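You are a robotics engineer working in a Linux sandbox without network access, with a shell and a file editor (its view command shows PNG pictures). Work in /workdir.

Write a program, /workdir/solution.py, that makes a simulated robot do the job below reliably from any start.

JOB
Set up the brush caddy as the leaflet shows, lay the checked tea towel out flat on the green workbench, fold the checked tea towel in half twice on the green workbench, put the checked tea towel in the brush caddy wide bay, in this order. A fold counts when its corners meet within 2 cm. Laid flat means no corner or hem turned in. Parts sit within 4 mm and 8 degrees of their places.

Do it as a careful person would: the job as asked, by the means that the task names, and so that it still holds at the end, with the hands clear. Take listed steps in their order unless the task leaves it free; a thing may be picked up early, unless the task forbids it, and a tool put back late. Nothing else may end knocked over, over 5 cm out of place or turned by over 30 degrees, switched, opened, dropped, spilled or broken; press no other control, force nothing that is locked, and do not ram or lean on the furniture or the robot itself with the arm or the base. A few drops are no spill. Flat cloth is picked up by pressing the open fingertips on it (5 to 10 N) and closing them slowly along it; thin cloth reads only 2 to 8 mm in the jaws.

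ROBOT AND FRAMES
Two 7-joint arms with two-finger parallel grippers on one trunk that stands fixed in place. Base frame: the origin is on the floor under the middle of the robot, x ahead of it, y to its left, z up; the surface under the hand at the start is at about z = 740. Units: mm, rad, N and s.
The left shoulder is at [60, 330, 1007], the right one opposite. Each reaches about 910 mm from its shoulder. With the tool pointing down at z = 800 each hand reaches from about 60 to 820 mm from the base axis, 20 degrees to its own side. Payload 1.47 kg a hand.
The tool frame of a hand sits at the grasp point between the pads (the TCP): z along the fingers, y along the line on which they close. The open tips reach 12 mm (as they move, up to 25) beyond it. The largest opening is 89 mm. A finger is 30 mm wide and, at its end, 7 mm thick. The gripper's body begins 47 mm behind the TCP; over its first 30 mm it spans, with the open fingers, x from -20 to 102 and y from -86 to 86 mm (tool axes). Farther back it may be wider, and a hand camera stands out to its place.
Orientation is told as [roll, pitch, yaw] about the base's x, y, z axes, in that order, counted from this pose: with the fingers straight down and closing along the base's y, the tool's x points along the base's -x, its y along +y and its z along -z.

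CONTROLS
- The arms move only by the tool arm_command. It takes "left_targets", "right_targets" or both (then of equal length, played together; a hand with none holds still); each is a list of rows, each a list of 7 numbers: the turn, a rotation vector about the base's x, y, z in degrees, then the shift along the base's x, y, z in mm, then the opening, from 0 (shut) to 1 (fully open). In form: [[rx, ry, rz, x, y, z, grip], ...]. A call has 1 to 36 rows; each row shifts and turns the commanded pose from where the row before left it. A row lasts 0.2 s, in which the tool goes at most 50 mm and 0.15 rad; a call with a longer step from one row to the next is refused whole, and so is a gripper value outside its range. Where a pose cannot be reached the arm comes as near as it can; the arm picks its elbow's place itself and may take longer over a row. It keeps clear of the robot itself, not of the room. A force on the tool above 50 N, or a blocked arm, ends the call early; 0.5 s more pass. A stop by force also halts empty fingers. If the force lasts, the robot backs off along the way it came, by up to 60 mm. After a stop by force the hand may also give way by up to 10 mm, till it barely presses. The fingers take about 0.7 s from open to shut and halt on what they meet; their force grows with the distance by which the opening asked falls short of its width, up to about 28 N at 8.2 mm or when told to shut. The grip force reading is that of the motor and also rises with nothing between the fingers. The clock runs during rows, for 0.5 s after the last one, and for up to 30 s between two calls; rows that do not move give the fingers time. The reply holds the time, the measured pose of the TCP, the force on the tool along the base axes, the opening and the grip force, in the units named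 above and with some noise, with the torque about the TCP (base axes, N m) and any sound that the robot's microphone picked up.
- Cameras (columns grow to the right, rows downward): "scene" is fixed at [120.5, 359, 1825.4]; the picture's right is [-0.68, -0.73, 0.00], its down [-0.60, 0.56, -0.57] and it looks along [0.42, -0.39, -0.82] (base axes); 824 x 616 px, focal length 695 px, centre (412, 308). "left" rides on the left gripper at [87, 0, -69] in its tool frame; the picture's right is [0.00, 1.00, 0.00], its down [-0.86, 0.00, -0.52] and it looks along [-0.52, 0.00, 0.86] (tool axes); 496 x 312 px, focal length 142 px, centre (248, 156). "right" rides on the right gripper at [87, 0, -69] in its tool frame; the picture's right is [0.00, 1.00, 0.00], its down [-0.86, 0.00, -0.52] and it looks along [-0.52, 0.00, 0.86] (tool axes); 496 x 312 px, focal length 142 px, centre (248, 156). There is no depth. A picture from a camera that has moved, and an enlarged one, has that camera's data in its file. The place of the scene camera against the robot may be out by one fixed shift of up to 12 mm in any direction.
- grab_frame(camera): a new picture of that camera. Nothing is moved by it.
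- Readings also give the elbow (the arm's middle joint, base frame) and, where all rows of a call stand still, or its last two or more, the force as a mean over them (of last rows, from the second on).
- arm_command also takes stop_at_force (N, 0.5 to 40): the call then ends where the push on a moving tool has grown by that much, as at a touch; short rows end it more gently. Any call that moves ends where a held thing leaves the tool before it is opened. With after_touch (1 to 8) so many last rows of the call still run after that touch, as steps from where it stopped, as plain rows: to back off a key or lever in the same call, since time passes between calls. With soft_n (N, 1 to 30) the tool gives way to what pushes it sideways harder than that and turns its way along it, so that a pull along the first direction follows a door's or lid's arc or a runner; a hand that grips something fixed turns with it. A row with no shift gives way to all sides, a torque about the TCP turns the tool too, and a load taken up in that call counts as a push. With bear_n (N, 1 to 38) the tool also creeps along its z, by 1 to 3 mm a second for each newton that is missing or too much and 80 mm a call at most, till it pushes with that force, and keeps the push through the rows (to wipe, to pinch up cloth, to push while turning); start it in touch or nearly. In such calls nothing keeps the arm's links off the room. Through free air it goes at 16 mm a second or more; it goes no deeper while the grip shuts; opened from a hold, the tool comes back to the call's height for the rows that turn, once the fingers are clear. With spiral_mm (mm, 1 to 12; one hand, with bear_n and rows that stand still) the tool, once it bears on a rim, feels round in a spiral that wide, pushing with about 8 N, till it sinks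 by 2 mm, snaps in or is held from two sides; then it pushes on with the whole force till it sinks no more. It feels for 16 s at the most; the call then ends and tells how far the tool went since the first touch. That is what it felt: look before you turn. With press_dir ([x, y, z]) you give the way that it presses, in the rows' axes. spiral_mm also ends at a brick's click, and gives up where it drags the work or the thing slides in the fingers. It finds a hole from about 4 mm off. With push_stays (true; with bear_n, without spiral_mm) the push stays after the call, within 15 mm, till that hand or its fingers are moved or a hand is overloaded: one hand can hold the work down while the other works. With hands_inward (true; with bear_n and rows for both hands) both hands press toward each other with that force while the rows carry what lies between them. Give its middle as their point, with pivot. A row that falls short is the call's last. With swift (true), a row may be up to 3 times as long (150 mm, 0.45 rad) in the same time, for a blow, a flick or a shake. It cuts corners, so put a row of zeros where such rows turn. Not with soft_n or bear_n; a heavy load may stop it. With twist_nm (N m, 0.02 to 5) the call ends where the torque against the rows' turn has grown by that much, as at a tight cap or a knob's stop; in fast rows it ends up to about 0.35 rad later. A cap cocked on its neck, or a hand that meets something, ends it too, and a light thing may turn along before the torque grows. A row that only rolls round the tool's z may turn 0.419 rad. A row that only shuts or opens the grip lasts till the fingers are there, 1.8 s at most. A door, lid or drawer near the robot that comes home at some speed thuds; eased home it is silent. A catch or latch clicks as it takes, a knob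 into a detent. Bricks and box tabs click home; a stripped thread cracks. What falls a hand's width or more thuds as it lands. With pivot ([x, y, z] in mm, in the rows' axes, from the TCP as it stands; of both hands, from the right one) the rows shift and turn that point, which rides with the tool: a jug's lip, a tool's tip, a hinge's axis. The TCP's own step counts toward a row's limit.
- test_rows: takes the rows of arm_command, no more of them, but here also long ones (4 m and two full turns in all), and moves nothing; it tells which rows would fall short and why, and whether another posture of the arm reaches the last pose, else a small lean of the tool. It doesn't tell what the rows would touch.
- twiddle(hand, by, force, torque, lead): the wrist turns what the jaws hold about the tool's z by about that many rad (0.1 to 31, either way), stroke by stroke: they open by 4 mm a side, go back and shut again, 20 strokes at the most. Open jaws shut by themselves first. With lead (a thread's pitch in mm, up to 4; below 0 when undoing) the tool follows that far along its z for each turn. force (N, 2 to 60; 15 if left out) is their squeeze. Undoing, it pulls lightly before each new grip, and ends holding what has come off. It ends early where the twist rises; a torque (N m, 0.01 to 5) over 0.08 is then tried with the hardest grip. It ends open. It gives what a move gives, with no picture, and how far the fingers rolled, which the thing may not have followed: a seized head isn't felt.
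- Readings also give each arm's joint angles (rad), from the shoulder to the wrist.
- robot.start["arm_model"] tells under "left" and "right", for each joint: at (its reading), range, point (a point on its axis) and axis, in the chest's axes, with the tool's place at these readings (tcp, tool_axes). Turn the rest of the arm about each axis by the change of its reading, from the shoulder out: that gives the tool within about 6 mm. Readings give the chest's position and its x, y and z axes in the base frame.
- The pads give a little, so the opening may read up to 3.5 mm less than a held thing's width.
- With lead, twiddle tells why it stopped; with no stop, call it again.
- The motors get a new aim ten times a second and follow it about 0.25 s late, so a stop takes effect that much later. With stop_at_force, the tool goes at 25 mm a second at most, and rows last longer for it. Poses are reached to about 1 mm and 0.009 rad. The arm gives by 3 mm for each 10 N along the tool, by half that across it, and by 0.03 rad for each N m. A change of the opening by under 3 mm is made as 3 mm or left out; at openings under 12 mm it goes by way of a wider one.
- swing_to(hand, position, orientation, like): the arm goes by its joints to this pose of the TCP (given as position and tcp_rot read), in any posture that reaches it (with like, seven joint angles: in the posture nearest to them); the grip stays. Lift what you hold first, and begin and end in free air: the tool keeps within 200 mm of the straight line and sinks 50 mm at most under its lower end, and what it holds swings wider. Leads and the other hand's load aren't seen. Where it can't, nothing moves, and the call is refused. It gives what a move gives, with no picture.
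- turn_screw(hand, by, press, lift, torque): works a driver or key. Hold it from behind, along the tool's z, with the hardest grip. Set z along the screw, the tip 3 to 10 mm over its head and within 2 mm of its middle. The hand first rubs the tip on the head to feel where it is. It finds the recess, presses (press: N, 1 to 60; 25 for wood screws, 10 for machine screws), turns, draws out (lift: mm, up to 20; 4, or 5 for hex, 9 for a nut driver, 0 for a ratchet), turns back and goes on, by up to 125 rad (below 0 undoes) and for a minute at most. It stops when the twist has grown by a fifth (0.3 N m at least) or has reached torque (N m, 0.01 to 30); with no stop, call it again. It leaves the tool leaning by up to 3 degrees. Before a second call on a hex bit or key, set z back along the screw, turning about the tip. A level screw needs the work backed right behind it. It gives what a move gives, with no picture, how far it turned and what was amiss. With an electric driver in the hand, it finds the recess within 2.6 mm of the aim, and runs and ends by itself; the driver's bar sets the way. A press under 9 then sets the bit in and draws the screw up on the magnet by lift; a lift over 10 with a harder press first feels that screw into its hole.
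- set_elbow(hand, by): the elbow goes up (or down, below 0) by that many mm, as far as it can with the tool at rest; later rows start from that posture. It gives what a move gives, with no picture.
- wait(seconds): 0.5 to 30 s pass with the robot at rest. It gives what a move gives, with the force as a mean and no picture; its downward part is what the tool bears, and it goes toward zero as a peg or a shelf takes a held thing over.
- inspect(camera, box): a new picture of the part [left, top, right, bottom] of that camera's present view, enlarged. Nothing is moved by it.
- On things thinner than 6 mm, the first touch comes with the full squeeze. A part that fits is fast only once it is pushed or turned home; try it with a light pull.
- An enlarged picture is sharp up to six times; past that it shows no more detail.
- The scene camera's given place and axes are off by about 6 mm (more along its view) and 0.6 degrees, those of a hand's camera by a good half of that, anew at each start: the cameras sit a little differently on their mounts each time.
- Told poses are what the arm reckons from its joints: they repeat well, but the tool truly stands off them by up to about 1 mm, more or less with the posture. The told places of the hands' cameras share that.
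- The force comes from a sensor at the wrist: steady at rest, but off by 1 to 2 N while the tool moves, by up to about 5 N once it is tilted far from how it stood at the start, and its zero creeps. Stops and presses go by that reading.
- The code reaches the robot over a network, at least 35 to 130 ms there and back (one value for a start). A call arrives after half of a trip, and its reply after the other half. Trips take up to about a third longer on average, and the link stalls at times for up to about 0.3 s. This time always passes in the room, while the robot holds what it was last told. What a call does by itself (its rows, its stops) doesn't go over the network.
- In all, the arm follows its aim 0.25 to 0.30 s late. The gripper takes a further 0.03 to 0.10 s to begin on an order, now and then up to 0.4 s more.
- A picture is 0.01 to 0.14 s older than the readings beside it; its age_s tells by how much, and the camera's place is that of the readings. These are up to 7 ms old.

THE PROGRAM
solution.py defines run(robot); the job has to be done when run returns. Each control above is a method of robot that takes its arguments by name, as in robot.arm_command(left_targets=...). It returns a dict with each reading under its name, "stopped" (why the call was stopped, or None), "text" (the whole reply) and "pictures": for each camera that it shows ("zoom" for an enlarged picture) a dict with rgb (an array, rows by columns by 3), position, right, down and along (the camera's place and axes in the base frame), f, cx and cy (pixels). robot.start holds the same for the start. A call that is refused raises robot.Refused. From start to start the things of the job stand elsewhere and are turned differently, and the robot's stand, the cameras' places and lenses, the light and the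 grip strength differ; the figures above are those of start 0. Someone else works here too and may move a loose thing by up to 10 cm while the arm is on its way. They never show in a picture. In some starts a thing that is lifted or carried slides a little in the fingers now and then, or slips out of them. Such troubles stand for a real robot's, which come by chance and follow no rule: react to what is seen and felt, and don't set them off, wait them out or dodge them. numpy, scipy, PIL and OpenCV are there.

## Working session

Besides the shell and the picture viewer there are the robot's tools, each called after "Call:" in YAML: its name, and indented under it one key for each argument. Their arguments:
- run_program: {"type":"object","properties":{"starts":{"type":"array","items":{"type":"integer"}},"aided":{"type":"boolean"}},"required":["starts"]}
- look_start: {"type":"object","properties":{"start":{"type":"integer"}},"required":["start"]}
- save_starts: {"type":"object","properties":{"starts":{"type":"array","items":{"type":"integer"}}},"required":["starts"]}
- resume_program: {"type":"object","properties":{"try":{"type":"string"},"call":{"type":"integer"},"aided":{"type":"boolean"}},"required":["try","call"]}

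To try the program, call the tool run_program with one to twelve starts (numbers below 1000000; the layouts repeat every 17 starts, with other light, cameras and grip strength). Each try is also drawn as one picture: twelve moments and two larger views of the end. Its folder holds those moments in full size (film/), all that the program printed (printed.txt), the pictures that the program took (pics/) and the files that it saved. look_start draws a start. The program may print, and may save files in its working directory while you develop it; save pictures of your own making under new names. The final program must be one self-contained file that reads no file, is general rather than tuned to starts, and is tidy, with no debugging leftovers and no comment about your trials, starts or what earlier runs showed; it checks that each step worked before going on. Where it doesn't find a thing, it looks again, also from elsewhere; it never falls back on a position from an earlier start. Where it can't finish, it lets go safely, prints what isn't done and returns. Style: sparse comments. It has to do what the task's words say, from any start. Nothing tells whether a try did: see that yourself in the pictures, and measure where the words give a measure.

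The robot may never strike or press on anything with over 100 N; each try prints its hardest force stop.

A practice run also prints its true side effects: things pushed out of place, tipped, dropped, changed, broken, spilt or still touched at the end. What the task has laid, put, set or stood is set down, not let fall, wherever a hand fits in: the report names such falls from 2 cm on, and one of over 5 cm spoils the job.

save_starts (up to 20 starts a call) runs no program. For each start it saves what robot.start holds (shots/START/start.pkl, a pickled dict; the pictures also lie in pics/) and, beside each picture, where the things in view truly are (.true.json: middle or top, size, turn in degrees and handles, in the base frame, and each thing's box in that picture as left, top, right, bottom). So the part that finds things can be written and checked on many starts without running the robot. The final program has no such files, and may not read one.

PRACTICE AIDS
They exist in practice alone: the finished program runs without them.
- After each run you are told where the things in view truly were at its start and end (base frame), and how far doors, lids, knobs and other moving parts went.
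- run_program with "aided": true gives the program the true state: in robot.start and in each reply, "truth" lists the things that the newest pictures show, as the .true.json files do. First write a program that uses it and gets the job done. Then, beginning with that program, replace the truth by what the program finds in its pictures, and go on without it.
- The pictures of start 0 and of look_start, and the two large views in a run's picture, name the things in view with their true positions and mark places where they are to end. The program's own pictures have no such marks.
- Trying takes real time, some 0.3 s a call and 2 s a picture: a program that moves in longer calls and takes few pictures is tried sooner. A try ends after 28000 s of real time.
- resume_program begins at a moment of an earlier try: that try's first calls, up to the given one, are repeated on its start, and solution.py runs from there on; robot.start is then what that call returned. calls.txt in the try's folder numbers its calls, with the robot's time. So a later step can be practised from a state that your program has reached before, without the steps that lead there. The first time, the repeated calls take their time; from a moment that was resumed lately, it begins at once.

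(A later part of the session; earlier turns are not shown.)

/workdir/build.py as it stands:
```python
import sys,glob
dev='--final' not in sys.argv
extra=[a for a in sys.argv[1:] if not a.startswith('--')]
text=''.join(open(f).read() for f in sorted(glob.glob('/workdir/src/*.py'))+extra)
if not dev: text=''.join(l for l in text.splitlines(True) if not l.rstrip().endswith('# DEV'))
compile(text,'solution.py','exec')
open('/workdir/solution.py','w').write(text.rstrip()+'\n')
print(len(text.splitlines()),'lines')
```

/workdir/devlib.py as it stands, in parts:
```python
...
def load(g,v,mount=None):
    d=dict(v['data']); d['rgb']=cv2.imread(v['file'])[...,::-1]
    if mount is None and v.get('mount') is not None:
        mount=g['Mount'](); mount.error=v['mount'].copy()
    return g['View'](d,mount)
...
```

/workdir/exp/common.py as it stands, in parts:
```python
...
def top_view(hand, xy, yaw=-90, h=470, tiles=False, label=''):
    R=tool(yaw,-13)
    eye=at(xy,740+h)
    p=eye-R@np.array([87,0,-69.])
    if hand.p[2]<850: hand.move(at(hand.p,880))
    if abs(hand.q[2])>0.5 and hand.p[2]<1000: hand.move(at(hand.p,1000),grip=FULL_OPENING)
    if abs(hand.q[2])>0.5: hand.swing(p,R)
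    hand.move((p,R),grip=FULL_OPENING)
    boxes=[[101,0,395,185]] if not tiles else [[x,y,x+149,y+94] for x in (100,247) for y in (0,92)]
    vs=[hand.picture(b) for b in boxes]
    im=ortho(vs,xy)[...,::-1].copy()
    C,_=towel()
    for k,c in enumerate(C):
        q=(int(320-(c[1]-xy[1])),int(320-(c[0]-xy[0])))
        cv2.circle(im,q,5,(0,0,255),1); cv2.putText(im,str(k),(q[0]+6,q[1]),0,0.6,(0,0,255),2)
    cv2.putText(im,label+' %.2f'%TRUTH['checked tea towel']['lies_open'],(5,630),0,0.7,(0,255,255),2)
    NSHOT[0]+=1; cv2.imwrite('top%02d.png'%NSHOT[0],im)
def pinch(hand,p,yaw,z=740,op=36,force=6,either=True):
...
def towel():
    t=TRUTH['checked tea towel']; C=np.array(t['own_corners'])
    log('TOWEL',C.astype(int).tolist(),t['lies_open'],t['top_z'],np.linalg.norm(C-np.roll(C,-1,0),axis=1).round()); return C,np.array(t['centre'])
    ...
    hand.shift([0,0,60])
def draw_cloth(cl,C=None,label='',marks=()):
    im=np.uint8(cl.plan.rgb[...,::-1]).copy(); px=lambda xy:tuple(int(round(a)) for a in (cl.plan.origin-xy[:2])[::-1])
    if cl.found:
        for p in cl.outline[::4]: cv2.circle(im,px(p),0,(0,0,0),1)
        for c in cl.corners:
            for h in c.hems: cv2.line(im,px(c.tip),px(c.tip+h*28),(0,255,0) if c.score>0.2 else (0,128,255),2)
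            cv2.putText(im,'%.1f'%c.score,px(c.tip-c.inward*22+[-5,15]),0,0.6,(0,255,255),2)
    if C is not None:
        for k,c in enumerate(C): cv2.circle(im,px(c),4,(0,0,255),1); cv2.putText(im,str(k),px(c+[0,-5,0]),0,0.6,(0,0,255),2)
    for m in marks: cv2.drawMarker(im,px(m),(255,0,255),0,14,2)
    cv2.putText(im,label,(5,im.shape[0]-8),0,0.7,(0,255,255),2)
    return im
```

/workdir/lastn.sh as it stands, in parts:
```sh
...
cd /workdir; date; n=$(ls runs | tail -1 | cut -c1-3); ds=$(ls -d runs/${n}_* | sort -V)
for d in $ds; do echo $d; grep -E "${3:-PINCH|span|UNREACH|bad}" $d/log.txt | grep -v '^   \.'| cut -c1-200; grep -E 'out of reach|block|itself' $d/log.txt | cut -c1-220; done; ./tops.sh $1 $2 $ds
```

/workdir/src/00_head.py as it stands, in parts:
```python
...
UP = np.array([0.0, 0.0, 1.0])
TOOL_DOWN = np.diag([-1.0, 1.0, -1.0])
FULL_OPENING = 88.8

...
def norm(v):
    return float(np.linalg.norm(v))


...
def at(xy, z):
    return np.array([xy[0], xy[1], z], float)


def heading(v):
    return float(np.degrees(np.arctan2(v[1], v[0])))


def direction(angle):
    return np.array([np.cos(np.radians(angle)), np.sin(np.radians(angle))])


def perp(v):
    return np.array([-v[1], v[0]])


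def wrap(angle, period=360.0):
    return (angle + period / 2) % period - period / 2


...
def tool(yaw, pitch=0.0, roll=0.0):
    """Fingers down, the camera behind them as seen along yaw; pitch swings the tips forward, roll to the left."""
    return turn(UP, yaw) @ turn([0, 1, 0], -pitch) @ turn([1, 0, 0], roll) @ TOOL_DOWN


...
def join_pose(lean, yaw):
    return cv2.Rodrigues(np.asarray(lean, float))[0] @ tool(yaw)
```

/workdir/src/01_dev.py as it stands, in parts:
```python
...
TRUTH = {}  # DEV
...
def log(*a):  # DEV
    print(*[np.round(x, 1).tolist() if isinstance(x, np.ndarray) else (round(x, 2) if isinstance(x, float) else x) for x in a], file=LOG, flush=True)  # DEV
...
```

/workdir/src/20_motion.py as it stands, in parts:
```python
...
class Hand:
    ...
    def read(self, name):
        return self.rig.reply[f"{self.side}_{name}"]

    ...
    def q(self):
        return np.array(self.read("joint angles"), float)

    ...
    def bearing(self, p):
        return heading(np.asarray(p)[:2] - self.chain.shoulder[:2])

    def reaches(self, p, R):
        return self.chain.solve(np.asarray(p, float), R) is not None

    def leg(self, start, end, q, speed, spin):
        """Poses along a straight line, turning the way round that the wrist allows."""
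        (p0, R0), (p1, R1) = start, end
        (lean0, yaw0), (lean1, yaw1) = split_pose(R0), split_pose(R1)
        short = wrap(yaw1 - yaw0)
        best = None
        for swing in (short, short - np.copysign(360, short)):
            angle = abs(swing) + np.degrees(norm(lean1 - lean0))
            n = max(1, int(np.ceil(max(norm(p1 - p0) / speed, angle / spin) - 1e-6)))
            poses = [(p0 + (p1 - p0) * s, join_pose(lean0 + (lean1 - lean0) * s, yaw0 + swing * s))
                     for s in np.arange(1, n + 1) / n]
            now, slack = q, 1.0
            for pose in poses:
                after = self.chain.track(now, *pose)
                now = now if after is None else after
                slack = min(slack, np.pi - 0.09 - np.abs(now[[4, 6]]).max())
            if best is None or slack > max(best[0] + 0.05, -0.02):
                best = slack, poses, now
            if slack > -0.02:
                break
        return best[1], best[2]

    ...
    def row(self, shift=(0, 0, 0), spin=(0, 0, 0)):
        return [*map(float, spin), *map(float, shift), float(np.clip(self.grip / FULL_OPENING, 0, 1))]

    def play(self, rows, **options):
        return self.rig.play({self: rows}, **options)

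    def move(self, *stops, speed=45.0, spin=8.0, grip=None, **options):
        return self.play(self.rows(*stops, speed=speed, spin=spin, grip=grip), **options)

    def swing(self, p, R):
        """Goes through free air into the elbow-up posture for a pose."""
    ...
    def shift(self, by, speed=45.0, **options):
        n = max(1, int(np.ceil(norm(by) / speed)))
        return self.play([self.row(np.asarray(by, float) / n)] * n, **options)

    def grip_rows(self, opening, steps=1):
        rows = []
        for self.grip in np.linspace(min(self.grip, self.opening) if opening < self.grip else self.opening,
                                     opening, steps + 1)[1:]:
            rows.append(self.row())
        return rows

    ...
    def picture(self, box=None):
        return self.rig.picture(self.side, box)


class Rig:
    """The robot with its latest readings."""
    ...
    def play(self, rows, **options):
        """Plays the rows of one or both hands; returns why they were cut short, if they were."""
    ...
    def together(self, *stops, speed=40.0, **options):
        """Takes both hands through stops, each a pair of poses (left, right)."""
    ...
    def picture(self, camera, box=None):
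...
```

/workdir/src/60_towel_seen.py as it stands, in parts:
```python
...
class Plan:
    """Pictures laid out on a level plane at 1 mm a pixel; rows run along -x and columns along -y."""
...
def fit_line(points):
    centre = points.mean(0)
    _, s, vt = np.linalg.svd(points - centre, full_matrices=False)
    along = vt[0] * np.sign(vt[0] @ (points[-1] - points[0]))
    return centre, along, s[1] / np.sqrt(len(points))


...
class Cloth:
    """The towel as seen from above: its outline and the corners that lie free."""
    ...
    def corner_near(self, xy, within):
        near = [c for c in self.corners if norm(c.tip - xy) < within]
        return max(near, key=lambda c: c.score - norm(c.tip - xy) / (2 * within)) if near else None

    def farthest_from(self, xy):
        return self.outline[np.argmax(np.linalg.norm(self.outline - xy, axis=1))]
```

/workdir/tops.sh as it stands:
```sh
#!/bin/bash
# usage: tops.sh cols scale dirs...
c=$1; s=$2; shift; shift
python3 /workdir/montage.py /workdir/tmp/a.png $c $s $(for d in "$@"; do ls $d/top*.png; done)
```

View /workdir/tmp/a.png

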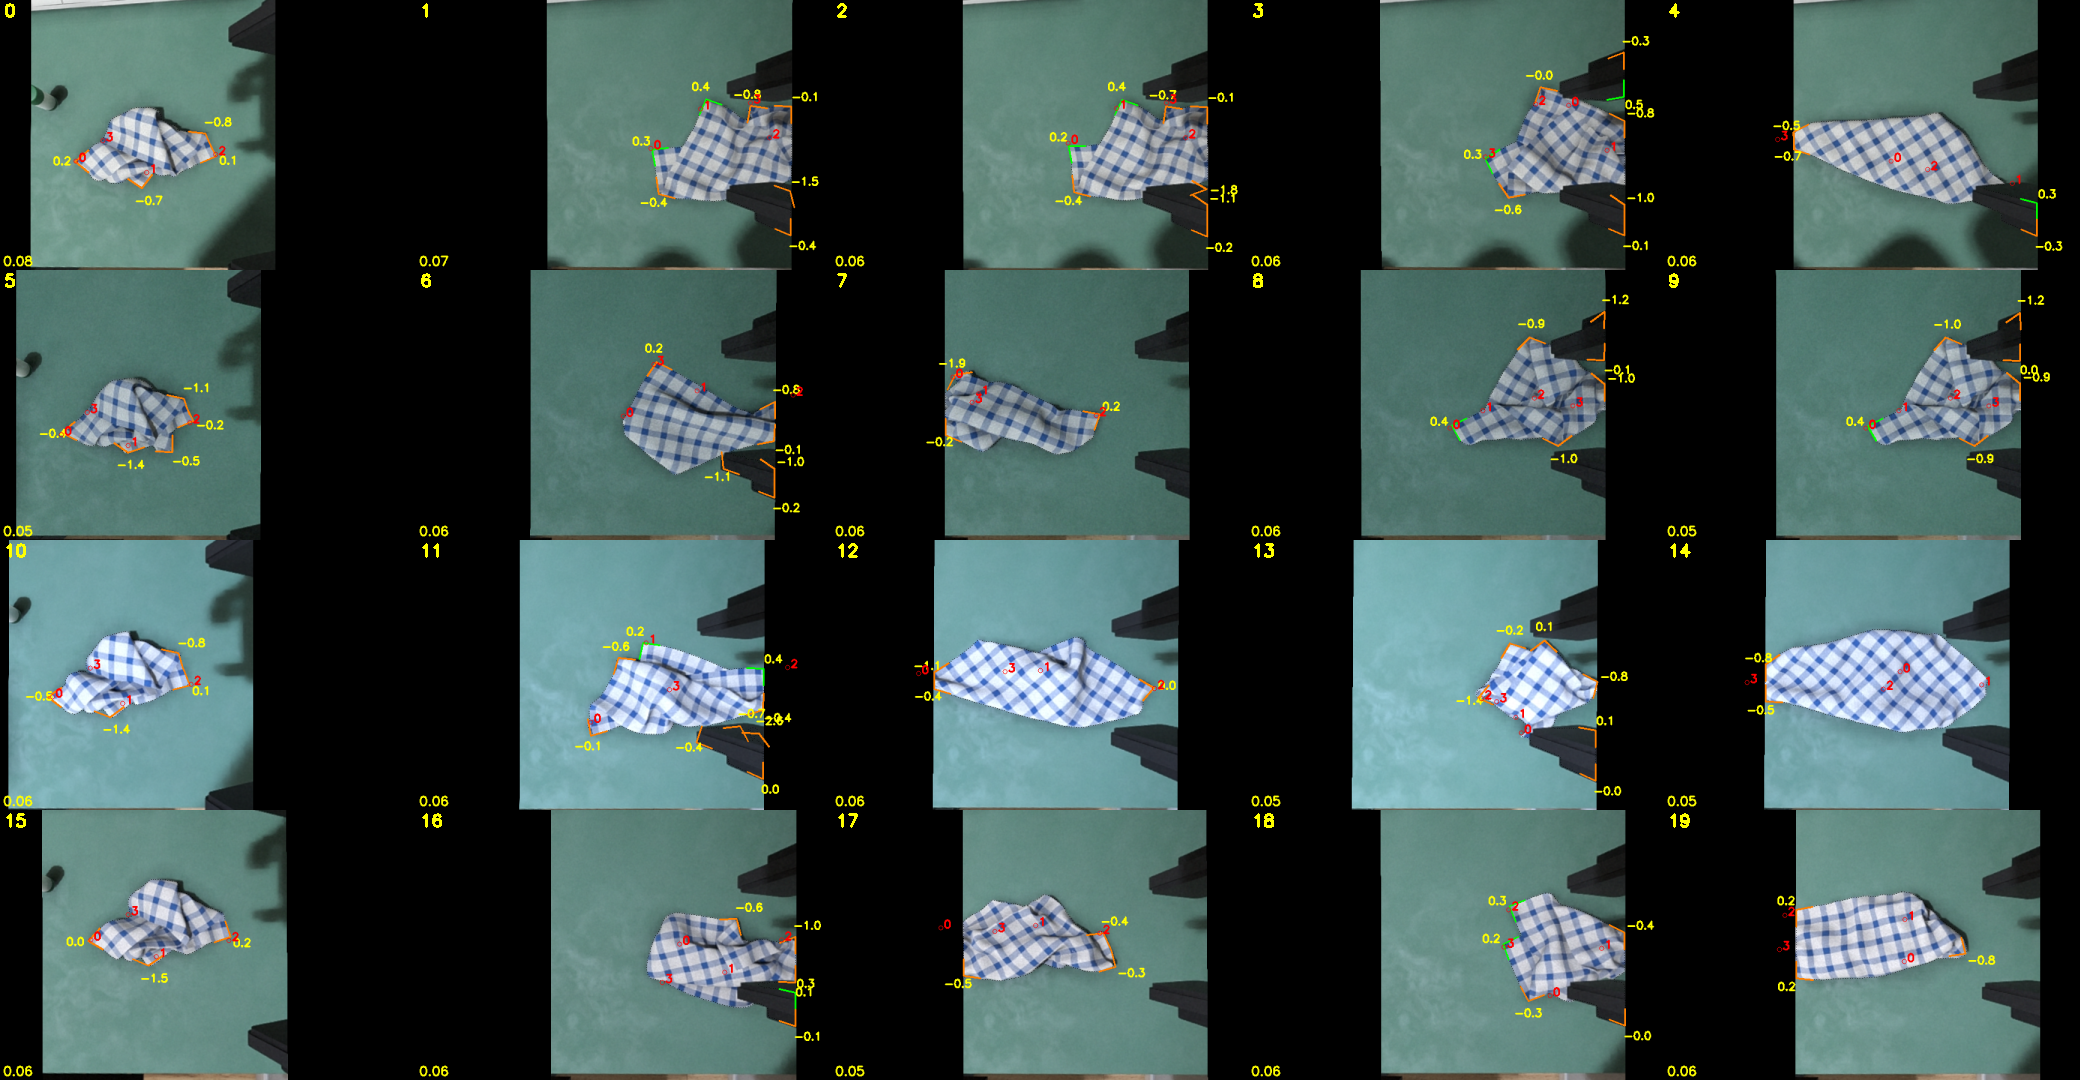

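```bash
cd /workdir; python3 - <<'E'
s=open('src/20_motion.py').read()
s=s.replace('''    def leg(self, start''','''    def pose(self, p, yaw, rise=0.0):
        """A pose at p with the fingers leaning outward just enough to reach it, and that much higher."""
        p = np.asarray(p, float)
        axis = at(-perp(direction(self.bearing(p))), 0)
        for lean in range(0, 76, 5):
            R = join_pose(axis * np.radians(lean), yaw)
            if self.reaches(p, R) and self.reaches(p + rise * UP, R):
                break
        return p, R

    def allows(self, p, yaw):
        """The yaw nearest to the one given that the wrist can take at p."""
        off = wrap(yaw - self.bearing(p))
        return yaw - off + np.copysign(max(abs(off), 24), off)

    def leg(self, start''')
open('src/20_motion.py','w').write(s)
E
cat > src/70_towel.py <<'E'
# ---------------------------------------------------------------- handling the towel

class Towel:
    """Works in the free part of the bench, between the caddy and the right wall."""

    def __init__(self, rig, front, wall, caddy_end, top):
        self.rig, self.left, self.right = rig, rig.left, rig.right
        self.front, self.wall, self.side, self.top = front, wall, caddy_end, top
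        self.home = np.array([max(front + 35, 290), caddy_end - 50])
        self.low = top + 26

    def look(self, xy=None, height=470, yaw=180):
        hand = self.right
        centre = np.array([self.front + 210, self.side - 290]) if xy is None else xy
        R = tool(yaw, -13)
        p = at(centre, self.top + height) - R @ CAMERA
        if hand.p[2] < self.top + 160:
            hand.move(at(hand.p, self.top + 160))
        if abs(hand.q[2]) > 0.6:
            hand.move(at(hand.p, max(hand.p[2], self.top + 260)))
            hand.swing(p, R)
        hand.move((p, R), grip=FULL_OPENING)
        views = [hand.picture([u, v, u + 149, v + 94]) for u in (100, 247) for v in (0, 90)]
        plan = Plan(views, (self.front - 10, self.wall + 15), (self.front + 500, self.side + 10), self.top + 2)
        cloth = Cloth(plan, (plan.xy[..., 0] > self.front + 3) & (plan.xy[..., 1] < self.side - 3))
        note_cloth(cloth)  # DEV
        return cloth

    def pinch(self, hand, xy, yaw, opening=46):
        for lean in range(0, 45, 2):
            R = tool(yaw, -lean)
            if hand.reaches(at(xy, self.low - 6), R) and hand.reaches(at(xy, self.low + 110), R):
                break
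        hand.move((at(xy, self.low + 110), R), at(xy, self.low + 10), grip=opening)
        hand.shift([0, 0, -20], stop_at_force=2.5)
        hand.play([hand.row()] * 2 + hand.grip_rows(0, 6) + [hand.row()], bear_n=7, press_dir=[0, 0, -1])
        log("PINCH", hand.side, xy, yaw, lean, hand.opening, hand.p[2])  # DEV
        return hand.opening > 0.5

    def release(self, *hands):
        self.rig.play({h: h.grip_rows(34) + [h.row()] + [h.row([0, 0, 20])] + [h.row([0, 0, 45])] * 2 for h in hands})

    def park_left(self):
        self.left.move(at(self.left.p + [60, 40, 0], max(self.left.p[2], self.top + 250)),
                       self.left.pose([400, 50, self.top + 330], 110))

    def shake(self, hands, times=3, by=90):
        self.rig.play({h: [h.row([0, 0, by]), h.row([0, 0, -by])] * times + [h.row()] * 3 for h in hands}, swift=True)

    def stretch(self, span, x, z, yaws):
        """Lifts what both hands hold and draws it taut along y; returns the span."""
        left, right, y = self.left, self.right, self.home[1]
        lift = tuple((h.p + [20, 0, 110], h.R) for h in (left, right))
        self.rig.together(lift, (left.pose([x, y, z], yaws[0], 100), right.pose([x, y - span + 40, z], yaws[1], 150)))
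        right.shift([0, -100, 0], speed=20, stop_at_force=3)
        right.shift([0, 6, 0])
        log("SPAN", norm(left.p - right.p))  # DEV
        return norm(left.p - right.p)

    def lay_kite(self, corner):
        hand = self.right
        yaw = hand.allows(corner.tip, heading(-corner.inward))
        if not self.pinch(hand, corner.tip + 21 * corner.inward, yaw):
            return False
        way = direction(115)
        end = self.home + [15, -10]
        hand.move(at(hand.p, self.top + 200), hand.pose(at(end - 470 * way, self.top + 440), 115, 60))
        self.shake([hand], 2, 60)
        hand.move(hand.pose(at(end - 380 * way, self.top + 395), 115), (at(end - 30 * way, self.low + 25), tool(115)),
                  at(end, self.low + 4), speed=35)
        self.release(hand)
        return True

    def lay_triangle(self, cloth):
        left, right = self.left, self.right
        held = cloth.corner_near(self.home, 70)
        tail = cloth.farthest_from(held.tip)
        i = np.argmin(np.linalg.norm(cloth.outline - tail, axis=1))
        p, along, _ = fit_line(cloth.outline[(i + np.arange(60, 90)) % len(cloth.outline)])
        p = p + 14 * perp(along)
        log("KITE", held.tip, tail, norm(tail - held.tip), p)  # DEV
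        self.pinch(right, p, right.allows(p, heading(held.tip - p)))
        self.pinch(left, held.tip + 21 * held.inward, float(np.clip(heading(-held.inward) % 360, 100, 135)))
        span = self.stretch(350, self.home[0] + 50, self.top + 310, (95, 90))
        self.shake([left, right])
        note_air(self)  # DEV
        start, stops = left.p[:2], []
        for x, angle, heights in ((20, -80, (270, 250)), (70, -58, (150, 100)), (90, -48, (110, 40))):
            a, flat = start + [x, 0], np.sqrt(span ** 2 - (heights[0] - heights[1]) ** 2) - 4
            stops.append((left.pose(at(a, self.top + heights[0]), 180 + angle),
                          right.pose(at(a + flat * direction(angle), self.top + heights[1]), 180 + angle)))
        self.rig.together(*stops, speed=30)
        self.release(right)

    def lay_open(self, cloth):
        left, right = self.left, self.right
        a = left.p[:2]
        near = [c for c in cloth.corners if 230 < norm(c.tip - a) < 320]
        corner = max(near, key=lambda c: c.score - c.tip[0] / 200)
        p = corner.tip + 21 * corner.inward
        self.pinch(right, p, heading(-corner.inward))
        span = self.stretch(265, self.home[0] + 120, self.top + 340, (110, 250))
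        self.shake([left, right])
        note_air(self)  # DEV
        y, x = self.home[1], self.home[0]

        def pair(ahead, height, yaw):
            return left.pose([x + ahead, y, self.top + height], 180 - yaw), right.pose([x + ahead, y - span, self.top + height], 180 + yaw)

        self.rig.together(pair(310, 325, 70))
        self.rig.together(pair(250, 280, 70), pair(30, 60, 55), pair(0, 30, 50), speed=30)
        self.release(left, right)
        self.park_left()


E
sed -i 's/^FULL_OPENING = 88.8/FULL_OPENING = 88.8\nCAMERA = np.array([87.0, 0.0, -69.0])/' src/00_head.py
cat >> src/01_dev.py <<'E'
def true_towel():  # DEV
    t = TRUTH.get("checked tea towel")  # DEV
    if t is None: return None, 0  # DEV
    C = np.array(t["own_corners"])  # DEV
    log("TOWEL", C.astype(int).tolist(), t["lies_open"], t["top_z"], np.linalg.norm(C - np.roll(C, -1, 0), axis=1).round())  # DEV
    return C, t["lies_open"]  # DEV
def draw_cloth(cl, C=None, label="", marks=()):  # DEV
    im = np.uint8(cl.plan.rgb[..., ::-1]).copy(); px = lambda xy: tuple(int(round(a)) for a in (cl.plan.origin - xy[:2])[::-1])  # DEV
    if cl.found:  # DEV
        for p in cl.outline[::4]: cv2.circle(im, px(p), 0, (0, 0, 0), 1)  # DEV
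        for c in cl.corners:  # DEV
            for h in c.hems: cv2.line(im, px(c.tip), px(c.tip + h * 28), (0, 255, 0) if c.score > -0.3 else (0, 128, 255), 1)  # DEV
            cv2.putText(im, "%.1f" % c.score, px(c.tip - c.inward * 22 + [-5, 15]), 0, 0.6, (0, 255, 255), 2)  # DEV
    if C is not None:  # DEV
        for k, c in enumerate(C): cv2.circle(im, px(c), 4, (0, 0, 255), 1); cv2.putText(im, str(k), px(c + [0, -5, 0]), 0, 0.6, (0, 0, 255), 2)  # DEV
    for m in marks: cv2.drawMarker(im, px(m), (255, 0, 255), 0, 14, 2)  # DEV
    cv2.putText(im, label, (5, im.shape[0] - 8), 0, 0.7, (0, 255, 255), 2)  # DEV
    return im  # DEV
SHOTS = [0]  # DEV
def note_cloth(cl, label=""):  # DEV
    C, o = true_towel(); SHOTS[0] += 1  # DEV
    cv2.imwrite("top%02d.png" % SHOTS[0], draw_cloth(cl, C, "%s %.2f %s" % (TRUTH.get("label", ""), o, label)))  # DEV
def note_air(self):  # DEV
    self.rig.picture("right"); log("AIR", self.left.p, self.right.p, self.left.opening, self.right.opening); true_towel()  # DEV
E
python3 - <<'E'
s=open('/workdir/exp/common.py').read()
s=s[:s.index('def draw_cloth')]
open('/workdir/exp/common.py','w').write(s)
E
cat > exp/c2.py <<'E'
def which(robot):
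    import os
    return int(os.getcwd().split('start')[-1])
def site(rig):
    for cam in ('scene','left','right'):
        rig.picture(cam)
        if 'green workbench' in TRUTH and 'brush caddy' in TRUTH: break
    t=TRUTH['green workbench']['top']; c=TRUTH['brush caddy']
    return Towel(rig,t[0]-395,t[1]-595,c['centre'][1]-160,740)
E
cat > exp/t10.py <<'E'
def run(robot):
    rig=Rig(robot); T=site(rig)
    T.park_left()
    cl=T.look()
    T.lay_kite(cl.corners[0])
    cl=T.look()
    T.lay_triangle(cl)
    cl=T.look(rig.left.p[:2]+[20,-270],330,yaw=200)
    T.lay_open(cl)
    cl=T.look()
E
python3 build.py exp/c2.py exp/t10.py; sed -i "s/grep -E 'out of reach|block|itself' \$d\/log.txt | cut -c1-220/grep -E 'out of reach|block|itself' \$d\/log.txt | sed -E 's\/ F \\\\[.*(left|right) hand out of reach[^(]*\/ \\\\1\/' | cut -c1-150 | head -4/" lastn.sh; cat lastn.sh
```

```text
651 lines
#!/bin/bash
# usage: lastn.sh cols scale [grep pattern]
cd /workdir; date; n=$(ls runs | tail -1 | cut -c1-3); ds=$(ls -d runs/${n}_* | sort -V)
for d in $ds; do echo $d; grep -E "${3:-PINCH|span|UNREACH|bad}" $d/log.txt | grep -v '^   \.'| cut -c1-200; grep -E 'out of reach|block|itself' $d/log.txt | sed -E 's/ F \[.*(left|right) hand out of reach[^(]*/ \1/' | cut -c1-150 | head -4; done; ./tops.sh $1 $2 $ds
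```

Call:
run_program:
  starts: [4,8,9,16]
  aided: true

```text
start 4: the program crashed; ended at 34 s after 20 calls; force stops 0; side effects: none; picture: runs/015_start4/film.png
truly, at the start (base frame, mm): brush caddy middle [385.0, -44.0, 760.0], turned -87.0 degrees; caddy handle middle [638.0, -50.0, 791.0], turned -91.0 degrees; red tube middle [553.0, 78.0, 783.0], turned -91.0 degrees; red stencil brush middle [606.0, 27.0, 811.0], turned -91.0 degrees; paste stick middle [567.0, -82.0, 787.0], turned 87.0 degrees; yellow tube middle [552.0, 28.0, 783.0], turned -91.0 degrees; yellow stencil brush middle [608.0, 127.0, 811.0], turned -91.0 degrees; paste stick middle [598.0, -132.0, 787.0], turned -86.0 degrees; blue tube middle [652.0, 114.0, 783.0], turned -35.0 degrees; blue stencil brush middle [607.0, 77.0, 811.0], turned -91.0 degrees; paste stick middle [546.0, -270.0, 781.0], turned -51.0 degrees; checked tea towel middle [530.0, -431.0, 764.0], its own corners [[520.0, -322.0, 741.0], [489.0, -436.0, 741.0], [532.0, -534.0, 741.0], [507.0, -369.0, 771.0]], 16% lying open; green workbench top [648.0, -248.0, 740.0], turned -90.0 degrees; brush caddy wide bay top [383.0, 11.0, 748.0], turned -87.0 degrees; brush board middle [592.0, 3.0, 758.0], turned -91.0 degrees; small yellow t-shirt middle [519.0, 487.0, 772.0], its own corners (two of the hem, then the upper outer ends) [[428.0, 457.0, 746.0], [515.0, 449.0, 742.0], [593.0, 416.0, 743.0], [487.0, 582.0, 741.0]], the middle of its top edge [608.0, 533.0, 747.0], 23% lying open
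truly, at the end (base frame, mm): brush caddy middle [385.0, -44.0, 760.0], turned -87.0 degrees; caddy handle middle [638.0, -50.0, 791.0], turned -91.0 degrees; red tube middle [553.0, 78.0, 783.0], turned -91.0 degrees; red stencil brush middle [606.0, 27.0, 811.0], turned -91.0 degrees; paste stick middle [567.0, -82.0, 787.0], turned 87.0 degrees; yellow tube middle [552.0, 28.0, 783.0], turned -91.0 degrees; yellow stencil brush middle [608.0, 127.0, 811.0], turned -91.0 degrees; paste stick middle [598.0, -132.0, 787.0], turned -86.0 degrees; blue tube middle [652.0, 114.0, 783.0], turned -35.0 degrees; blue stencil brush middle [607.0, 77.0, 811.0], turned -91.0 degrees; paste stick middle [546.0, -270.0, 781.0], turned -51.0 degrees; checked tea towel middle [385.0, -397.0, 753.0], its own corners [[297.0, -239.0, 746.0], [336.0, -400.0, 741.0], [471.0, -548.0, 741.0], [501.0, -449.0, 741.0]], 31% lying open; green workbench top [648.0, -248.0, 740.0], turned -90.0 degrees; brush caddy wide bay top [383.0, 11.0, 748.0], turned -87.0 degrees; brush board middle [592.0, 3.0, 758.0], turned -91.0 degrees
Traceback (most recent call last):
  File "solution.py", line 648, in run
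    T.lay_triangle(cl)
    ~~~~~~~~~~~~~~^^^^
  File "solution.py", line 594, in lay_triangle
    tail = cloth.farthest_from(held.tip)
                               ^^^^^^^^
AttributeError: 'NoneType' object has no attribute 'tip'

start 8: the program crashed; ended at 74 s after 41 calls; force stops 0; side effects: tea towel is still touched; picture: runs/015_start8/film.png
truly, at the start (base frame, mm): brush caddy middle [382.0, -82.0, 760.0], turned -86.0 degrees; caddy handle middle [631.0, -110.0, 791.0], turned -90.0 degrees; red tube middle [543.0, 17.0, 783.0], turned -90.0 degrees; red stencil brush middle [597.0, -33.0, 811.0], turned -90.0 degrees; paste stick middle [589.0, -85.0, 787.0], turned 156.0 degrees; yellow tube middle [543.0, -33.0, 783.0], turned -90.0 degrees; yellow stencil brush middle [597.0, 67.0, 811.0], turned -90.0 degrees; paste stick middle [553.0, -138.0, 787.0], turned -90.0 degrees; blue tube middle [703.0, 74.0, 754.0], turned -96.0 degrees; blue stencil brush middle [597.0, 17.0, 811.0], turned -90.0 degrees; paste stick middle [567.0, -261.0, 781.0], turned 5.0 degrees; checked tea towel middle [468.0, -439.0, 761.0], its own corners [[432.0, -319.0, 741.0], [421.0, -436.0, 741.0], [453.0, -550.0, 741.0], [480.0, -382.0, 742.0]], 20% lying open; green workbench top [648.0, -298.0, 740.0], turned -90.0 degrees; brush caddy wide bay top [379.0, -27.0, 748.0], turned -86.0 degrees; small yellow t-shirt middle [519.0, 437.0, 772.0], its own corners (two of the hem, then the upper outer ends) [[428.0, 407.0, 746.0], [515.0, 399.0, 742.0], [593.0, 366.0, 743.0], [487.0, 532.0, 741.0]], the middle of its top edge [608.0, 483.0, 747.0], 23% lying open; brush board middle [583.0, -58.0, 758.0], turned -90.0 degrees
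truly, at the end (base frame, mm): brush caddy middle [382.0, -82.0, 760.0], turned -86.0 degrees; caddy handle middle [631.0, -110.0, 791.0], turned -90.0 degrees; red tube middle [543.0, 17.0, 783.0], turned -90.0 degrees; red stencil brush middle [597.0, -33.0, 811.0], turned -90.0 degrees; paste stick middle [589.0, -85.0, 787.0], turned 156.0 degrees; yellow tube middle [543.0, -33.0, 783.0], turned -90.0 degrees; yellow stencil brush middle [597.0, 67.0, 811.0], turned -90.0 degrees; paste stick middle [553.0, -138.0, 787.0], turned -90.0 degrees; blue tube middle [703.0, 74.0, 754.0], turned -96.0 degrees; blue stencil brush middle [597.0, 17.0, 811.0], turned -90.0 degrees; paste stick middle [567.0, -261.0, 781.0], turned 5.0 degrees; checked tea towel middle [540.0, -436.0, 760.0], its own corners [[668.0, -610.0, 745.0], [416.0, -467.0, 749.0], [423.0, -281.0, 837.0], [493.0, -465.0, 744.0]], 42% lying open; green workbench top [648.0, -298.0, 740.0], turned -90.0 degrees; brush caddy wide bay top [379.0, -27.0, 748.0], turned -86.0 degrees; brush board middle [583.0, -58.0, 758.0], turned -90.0 degrees; caddy leaflet middle [815.0, -318.0, 873.0], turned -78.0 degrees
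Traceback (most recent call last):
  File "solution.py", line 650, in run
    T.lay_open(cl)
    ~~~~~~~~~~^^^^
  File "solution.py", line 616, in lay_open
    corner = max(near, key=lambda c: c.score - c.tip[0] / 200)
ValueError: max() iterable argument is empty

start 9: the program crashed; ended at 81 s after 41 calls; force stops 0; side effects: tea towel is still touched; picture: runs/015_start9/film.png
truly, at the start (base frame, mm): brush caddy middle [355.0, -79.0, 760.0], turned -90.0 degrees; caddy handle middle [583.0, -126.0, 791.0], turned -91.0 degrees; red tube middle [497.0, 2.0, 783.0], turned -91.0 degrees; red stencil brush middle [550.0, -49.0, 811.0], turned -91.0 degrees; paste stick middle [544.0, -93.0, 787.0], turned -36.0 degrees; yellow tube middle [659.0, 51.0, 754.0], turned 97.0 degrees; yellow stencil brush middle [552.0, 51.0, 811.0], turned -91.0 degrees; paste stick middle [516.0, -152.0, 787.0], turned -177.0 degrees; blue tube middle [498.0, 52.0, 783.0], turned -91.0 degrees; blue stencil brush middle [551.0, 1.0, 811.0], turned -91.0 degrees; paste stick middle [513.0, -305.0, 781.0], turned 42.0 degrees; checked tea towel middle [446.0, -494.0, 761.0], its own corners [[427.0, -380.0, 741.0], [399.0, -489.0, 741.0], [426.0, -610.0, 741.0], [469.0, -442.0, 744.0]], 21% lying open; green workbench top [598.0, -348.0, 740.0], turned -90.0 degrees; brush caddy wide bay top [354.0, -24.0, 748.0], turned -90.0 degrees; brush board middle [536.0, -74.0, 758.0], turned -91.0 degrees; small yellow t-shirt middle [469.0, 387.0, 772.0], its own corners (two of the hem, then the upper outer ends) [[378.0, 357.0, 746.0], [465.0, 349.0, 742.0], [543.0, 316.0, 743.0], [437.0, 482.0, 741.0]], the middle of its top edge [558.0, 433.0, 747.0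], 23% lying open
truly, at the end (base frame, mm): brush caddy middle [355.0, -79.0, 760.0], turned -90.0 degrees; caddy handle middle [583.0, -126.0, 791.0], turned -91.0 degrees; red tube middle [497.0, 2.0, 783.0], turned -91.0 degrees; red stencil brush middle [550.0, -49.0, 811.0], turned -91.0 degrees; paste stick middle [544.0, -93.0, 787.0], turned -36.0 degrees; yellow tube middle [659.0, 51.0, 754.0], turned 97.0 degrees; yellow stencil brush middle [552.0, 51.0, 811.0], turned -91.0 degrees; paste stick middle [516.0, -152.0, 787.0], turned -177.0 degrees; blue tube middle [498.0, 52.0, 783.0], turned -91.0 degrees; blue stencil brush middle [551.0, 1.0, 811.0], turned -91.0 degrees; paste stick middle [513.0, -305.0, 781.0], turned 42.0 degrees; checked tea towel middle [550.0, -441.0, 763.0], its own corners [[711.0, -592.0, 741.0], [486.0, -501.0, 741.0], [424.0, -281.0, 839.0], [425.0, -480.0, 742.0]], 39% lying open; green workbench top [598.0, -348.0, 740.0], turned -90.0 degrees; brush caddy wide bay top [354.0, -24.0, 748.0], turned -90.0 degrees; brush board middle [536.0, -74.0, 758.0], turned -91.0 degrees; caddy leaflet middle [752.0, -259.0, 873.0], turned -89.0 degrees
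Traceback (most recent call last):
  File "solution.py", line 650, in run
    T.lay_open(cl)
    ~~~~~~~~~~^^^^
  File "solution.py", line 616, in lay_open
    corner = max(near, key=lambda c: c.score - c.tip[0] / 200)
ValueError: max() iterable argument is empty

start 16: the program crashed; ended at 37 s after 22 calls; force stops 0; side effects: none; picture: runs/015_start16/film.png
truly, at the start (base frame, mm): brush caddy middle [341.0, -121.0, 760.0], turned -89.0 degrees; caddy handle middle [581.0, -144.0, 791.0], turned -92.0 degrees; red tube middle [652.0, 26.0, 754.0], turned 89.0 degrees; red stencil brush middle [549.0, -66.0, 811.0], turned -92.0 degrees; paste stick middle [520.0, -127.0, 787.0], turned 13.0 degrees; yellow tube middle [495.0, -64.0, 783.0], turned -92.0 degrees; yellow stencil brush middle [552.0, 34.0, 811.0], turned -92.0 degrees; paste stick middle [541.0, -177.0, 787.0], turned -28.0 degrees; blue tube middle [498.0, 36.0, 783.0], turned -92.0 degrees; blue stencil brush middle [551.0, -16.0, 811.0], turned -92.0 degrees; paste stick middle [514.0, -299.0, 781.0], turned -174.0 degrees; checked tea towel middle [431.0, -452.0, 764.0], its own corners [[402.0, -338.0, 741.0], [380.0, -446.0, 741.0], [416.0, -550.0, 741.0], [407.0, -407.0, 778.0]], 19% lying open; green workbench top [598.0, -348.0, 740.0], turned -90.0 degrees; brush caddy wide bay top [340.0, -66.0, 748.0], turned -89.0 degrees; small yellow t-shirt middle [469.0, 387.0, 772.0], its own corners (two of the hem, then the upper outer ends) [[378.0, 357.0, 746.0], [465.0, 349.0, 742.0], [543.0, 316.0, 743.0], [437.0, 482.0, 741.0]], the middle of its top edge [558.0, 433.0, 747.0], 23% lying open; brush board middle [534.0, -90.0, 758.0], turned -92.0 degrees
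truly, at the end (base frame, mm): brush caddy middle [341.0, -121.0, 760.0], turned -89.0 degrees; caddy handle middle [581.0, -144.0, 791.0], turned -92.0 degrees; red tube middle [652.0, 26.0, 754.0], turned 89.0 degrees; red stencil brush middle [549.0, -66.0, 811.0], turned -92.0 degrees; paste stick middle [520.0, -127.0, 787.0], turned 13.0 degrees; yellow tube middle [495.0, -64.0, 783.0], turned -92.0 degrees; yellow stencil brush middle [552.0, 34.0, 811.0], turned -92.0 degrees; paste stick middle [541.0, -177.0, 787.0], turned -28.0 degrees; blue tube middle [498.0, 36.0, 783.0], turned -92.0 degrees; blue stencil brush middle [551.0, -16.0, 811.0], turned -92.0 degrees; paste stick middle [514.0, -299.0, 781.0], turned -174.0 degrees; checked tea towel middle [411.0, -509.0, 754.0], its own corners [[301.0, -334.0, 741.0], [388.0, -588.0, 741.0], [452.0, -627.0, 742.0], [497.0, -561.0, 750.0]], 32% lying open; green workbench top [598.0, -348.0, 740.0], turned -90.0 degrees; brush caddy wide bay top [340.0, -66.0, 748.0], turned -89.0 degrees; brush board middle [534.0, -90.0, 758.0], turned -92.0 degrees
Traceback (most recent call last):
  File "solution.py", line 648, in run
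    T.lay_triangle(cl)
    ~~~~~~~~~~~~~~^^^^
  File "solution.py", line 594, in lay_triangle
    tail = cloth.farthest_from(held.tip)
                               ^^^^^^^^
AttributeError: 'NoneType' object has no attribute 'tip'
```

```bash
cd /workdir; ./lastn.sh 4 0.6 'PINCH|SPAN|KITE'
```

```text
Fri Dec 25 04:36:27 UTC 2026
runs/015_start4
PINCH right [519.0, -346.4] 78.69 0 4.0 767.1
runs/015_start8
PINCH right [466.4, -529.6] -117.36 0 3.1 768.3
KITE [294.3, -273.1] [455.0, -632.7] 393.88 [461.3, -557.3]
PINCH right [461.3, -557.3] 120.45 0 2.4 766.4
PINCH left [297.0, -293.9] 100.0 0 3.1 765.6
SPAN 384.93
runs/015_start9
PINCH right [432.9, -595.2] -118.65 0 1.9 767.3
KITE [281.1, -295.4] [522.2, -643.6] 423.56 [514.5, -581.7]
PINCH right [514.5, -581.7] 129.18 0 3.1 766.0
PINCH left [294.2, -311.7] 128.8 0 3.6 764.7
SPAN 398.03
runs/015_start16
PINCH right [398.3, -351.9] 76.51 0 1.9 764.7
```

View /workdir/tmp/a.png

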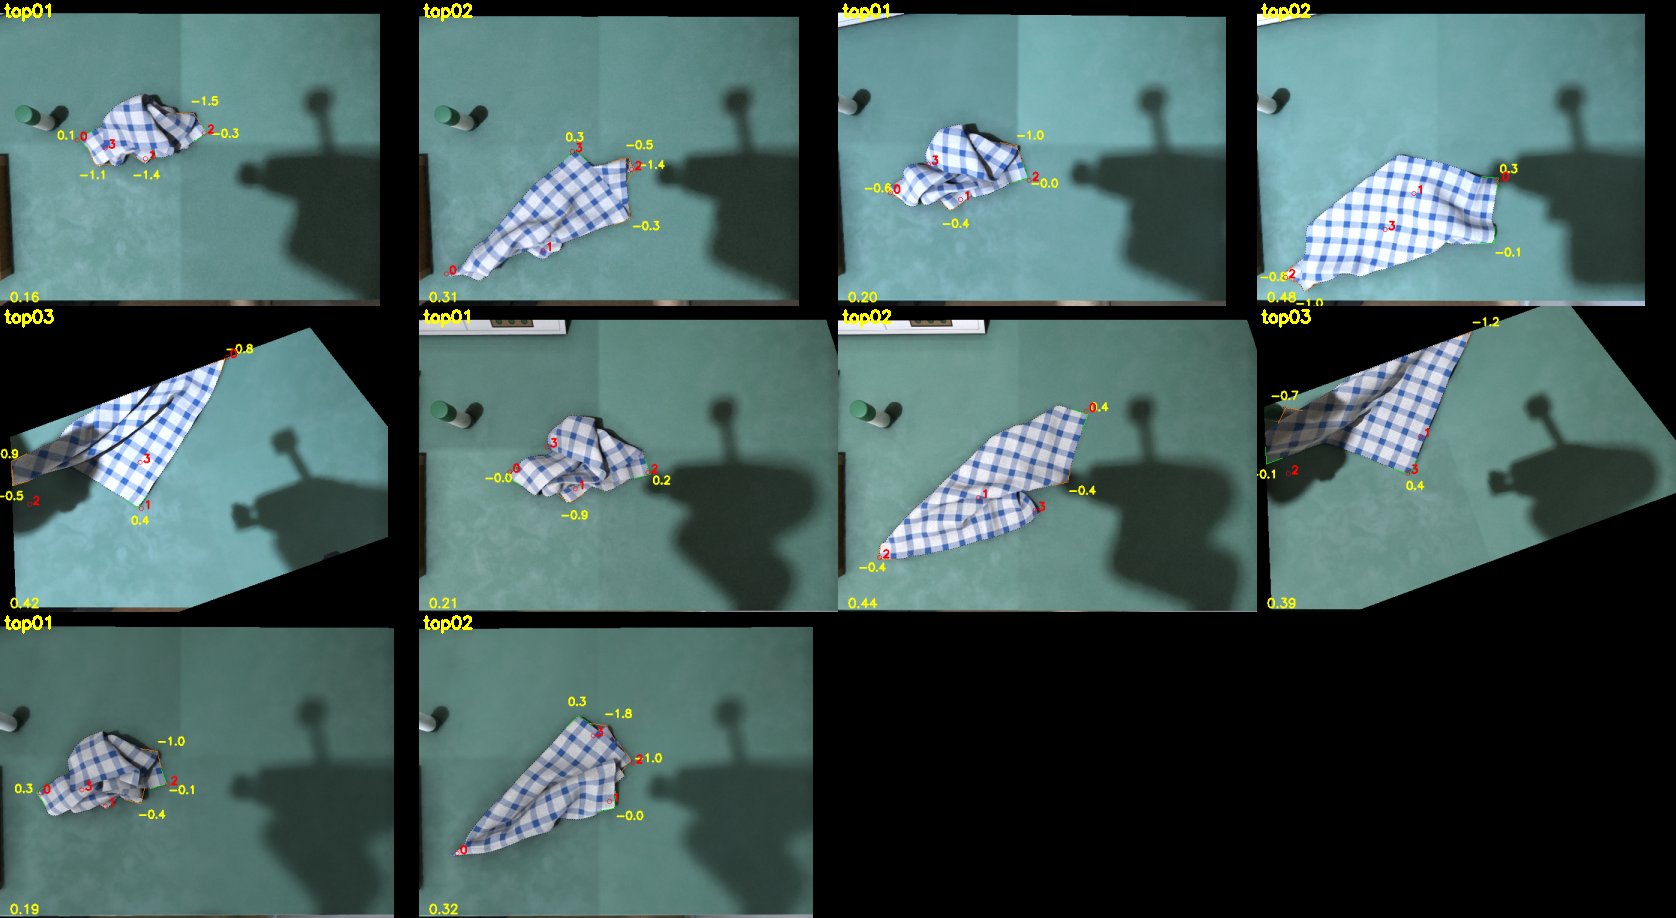

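```bash
cd /workdir; python3 - <<'E'
s=open('src/70_towel.py').read()
s=s.replace("if 230 < norm(c.tip - a) < 320]","if 150 < norm(c.tip - a) < 320]")
open('src/70_towel.py','w').write(s)
E
cat > exp/t11.py <<'E'
def run(robot):
    rig=Rig(robot); T=site(rig)
    cl=T.look(rig.left.p[:2]+[20,-270],330,yaw=200)
    T.lay_open(cl)
    cl=T.look()
E
python3 - <<'E'
s=open('/workdir/exp/c2.py').read()
s=s[:s.index('def site')]+'''def site(rig):
    import json,glob
    T={}
    for f in glob.glob('/workdir/shots/%d/pics/*.true.json'%(which(0)%17)):
        for t in json.load(open(f))['things']: T[t['name']]=t
    t=T['green workbench']['top']; c=T['brush caddy']
    return Towel(rig,t[0]-395,t[1]-595,c['centre'][1]-160,740)
'''
open('/workdir/exp/c2.py','w').write(s)
E
python3 build.py exp/c2.py exp/t11.py
```

```text
647 lines
```

Call:
resume_program:
  try: "015_start8"
  call: 41
  aided: true

```text
start 8: the program ran to its end; ended at 104 s after 23 calls; force stops 0; side effects: none; picture: runs/016_start8/film.png
truly, at the start (base frame, mm): brush caddy middle [382.0, -82.0, 760.0], turned -86.0 degrees; caddy handle middle [631.0, -110.0, 791.0], turned -90.0 degrees; red tube middle [543.0, 17.0, 783.0], turned -90.0 degrees; red stencil brush middle [597.0, -33.0, 811.0], turned -90.0 degrees; paste stick middle [589.0, -85.0, 787.0], turned 156.0 degrees; yellow tube middle [543.0, -33.0, 783.0], turned -90.0 degrees; yellow stencil brush middle [597.0, 67.0, 811.0], turned -90.0 degrees; paste stick middle [553.0, -138.0, 787.0], turned -90.0 degrees; blue tube middle [703.0, 74.0, 754.0], turned -96.0 degrees; blue stencil brush middle [597.0, 17.0, 811.0], turned -90.0 degrees; paste stick middle [567.0, -261.0, 781.0], turned 5.0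 degrees; checked tea towel middle [468.0, -439.0, 761.0], its own corners [[432.0, -319.0, 741.0], [421.0, -436.0, 741.0], [453.0, -550.0, 741.0], [480.0, -382.0, 742.0]], 20% lying open; green workbench top [648.0, -298.0, 740.0], turned -90.0 degrees; brush caddy wide bay top [379.0, -27.0, 748.0], turned -86.0 degrees; small yellow t-shirt middle [519.0, 437.0, 772.0], its own corners (two of the hem, then the upper outer ends) [[428.0, 407.0, 746.0], [515.0, 399.0, 742.0], [593.0, 366.0, 743.0], [487.0, 532.0, 741.0]], the middle of its top edge [608.0, 483.0, 747.0], 23% lying open; brush board middle [583.0, -58.0, 758.0], turned -90.0 degrees
truly, at the end (base frame, mm): brush caddy middle [382.0, -82.0, 760.0], turned -86.0 degrees; caddy handle middle [631.0, -110.0, 791.0], turned -90.0 degrees; red tube middle [543.0, 17.0, 783.0], turned -90.0 degrees; red stencil brush middle [597.0, -33.0, 811.0], turned -90.0 degrees; paste stick middle [589.0, -85.0, 787.0], turned 156.0 degrees; yellow tube middle [543.0, -33.0, 783.0], turned -90.0 degrees; yellow stencil brush middle [597.0, 67.0, 811.0], turned -90.0 degrees; paste stick middle [553.0, -138.0, 787.0], turned -90.0 degrees; blue tube middle [703.0, 74.0, 754.0], turned -96.0 degrees; blue stencil brush middle [597.0, 17.0, 811.0], turned -90.0 degrees; paste stick middle [567.0, -261.0, 781.0], turned 5.0 degrees; checked tea towel middle [408.0, -434.0, 746.0], its own corners [[476.0, -549.0, 749.0], [279.0, -560.0, 752.0], [277.0, -283.0, 748.0], [514.0, -285.0, 741.0]], 68% lying open; green workbench top [648.0, -298.0, 740.0], turned -90.0 degrees; brush caddy wide bay top [379.0, -27.0, 748.0], turned -86.0 degrees; brush board middle [583.0, -58.0, 758.0], turned -90.0 degrees
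```

Call:
resume_program:
  try: "015_start9"
  call: 41
  aided: true

```text
start 9: the program ran to its end; ended at 111 s after 23 calls; force stops 0; side effects: none; picture: runs/017_start9/film.png
truly, at the start (base frame, mm): brush caddy middle [355.0, -79.0, 760.0], turned -90.0 degrees; caddy handle middle [583.0, -126.0, 791.0], turned -91.0 degrees; red tube middle [497.0, 2.0, 783.0], turned -91.0 degrees; red stencil brush middle [550.0, -49.0, 811.0], turned -91.0 degrees; paste stick middle [544.0, -93.0, 787.0], turned -36.0 degrees; yellow tube middle [659.0, 51.0, 754.0], turned 97.0 degrees; yellow stencil brush middle [552.0, 51.0, 811.0], turned -91.0 degrees; paste stick middle [516.0, -152.0, 787.0], turned -177.0 degrees; blue tube middle [498.0, 52.0, 783.0], turned -91.0 degrees; blue stencil brush middle [551.0, 1.0, 811.0], turned -91.0 degrees; paste stick middle [513.0, -305.0, 781.0], turned 42.0 degrees; checked tea towel middle [446.0, -494.0, 761.0], its own corners [[427.0, -380.0, 741.0], [399.0, -489.0, 741.0], [426.0, -610.0, 741.0], [469.0, -442.0, 744.0]], 21% lying open; green workbench top [598.0, -348.0, 740.0], turned -90.0 degrees; brush caddy wide bay top [354.0, -24.0, 748.0], turned -90.0 degrees; brush board middle [536.0, -74.0, 758.0], turned -91.0 degrees; small yellow t-shirt middle [469.0, 387.0, 772.0], its own corners (two of the hem, then the upper outer ends) [[378.0, 357.0, 746.0], [465.0, 349.0, 742.0], [543.0, 316.0, 743.0], [437.0, 482.0, 741.0]], the middle of its top edge [558.0, 433.0, 747.0], 23% lying open
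truly, at the end (base frame, mm): brush caddy middle [355.0, -79.0, 760.0], turned -90.0 degrees; caddy handle middle [583.0, -126.0, 791.0], turned -91.0 degrees; red tube middle [497.0, 2.0, 783.0], turned -91.0 degrees; red stencil brush middle [550.0, -49.0, 811.0], turned -91.0 degrees; paste stick middle [544.0, -93.0, 787.0], turned -36.0 degrees; yellow tube middle [659.0, 51.0, 754.0], turned 97.0 degrees; yellow stencil brush middle [552.0, 51.0, 811.0], turned -91.0 degrees; paste stick middle [516.0, -152.0, 787.0], turned -177.0 degrees; blue tube middle [498.0, 52.0, 783.0], turned -91.0 degrees; blue stencil brush middle [551.0, 1.0, 811.0], turned -91.0 degrees; paste stick middle [513.0, -305.0, 781.0], turned 42.0 degrees; checked tea towel middle [427.0, -421.0, 748.0], its own corners [[549.0, -570.0, 741.0], [522.0, -295.0, 748.0], [285.0, -278.0, 756.0], [283.0, -538.0, 741.0]], 71% lying open; green workbench top [598.0, -348.0, 740.0], turned -90.0 degrees; brush caddy wide bay top [354.0, -24.0, 748.0], turned -90.0 degrees; brush board middle [536.0, -74.0, 758.0], turned -91.0 degrees
```

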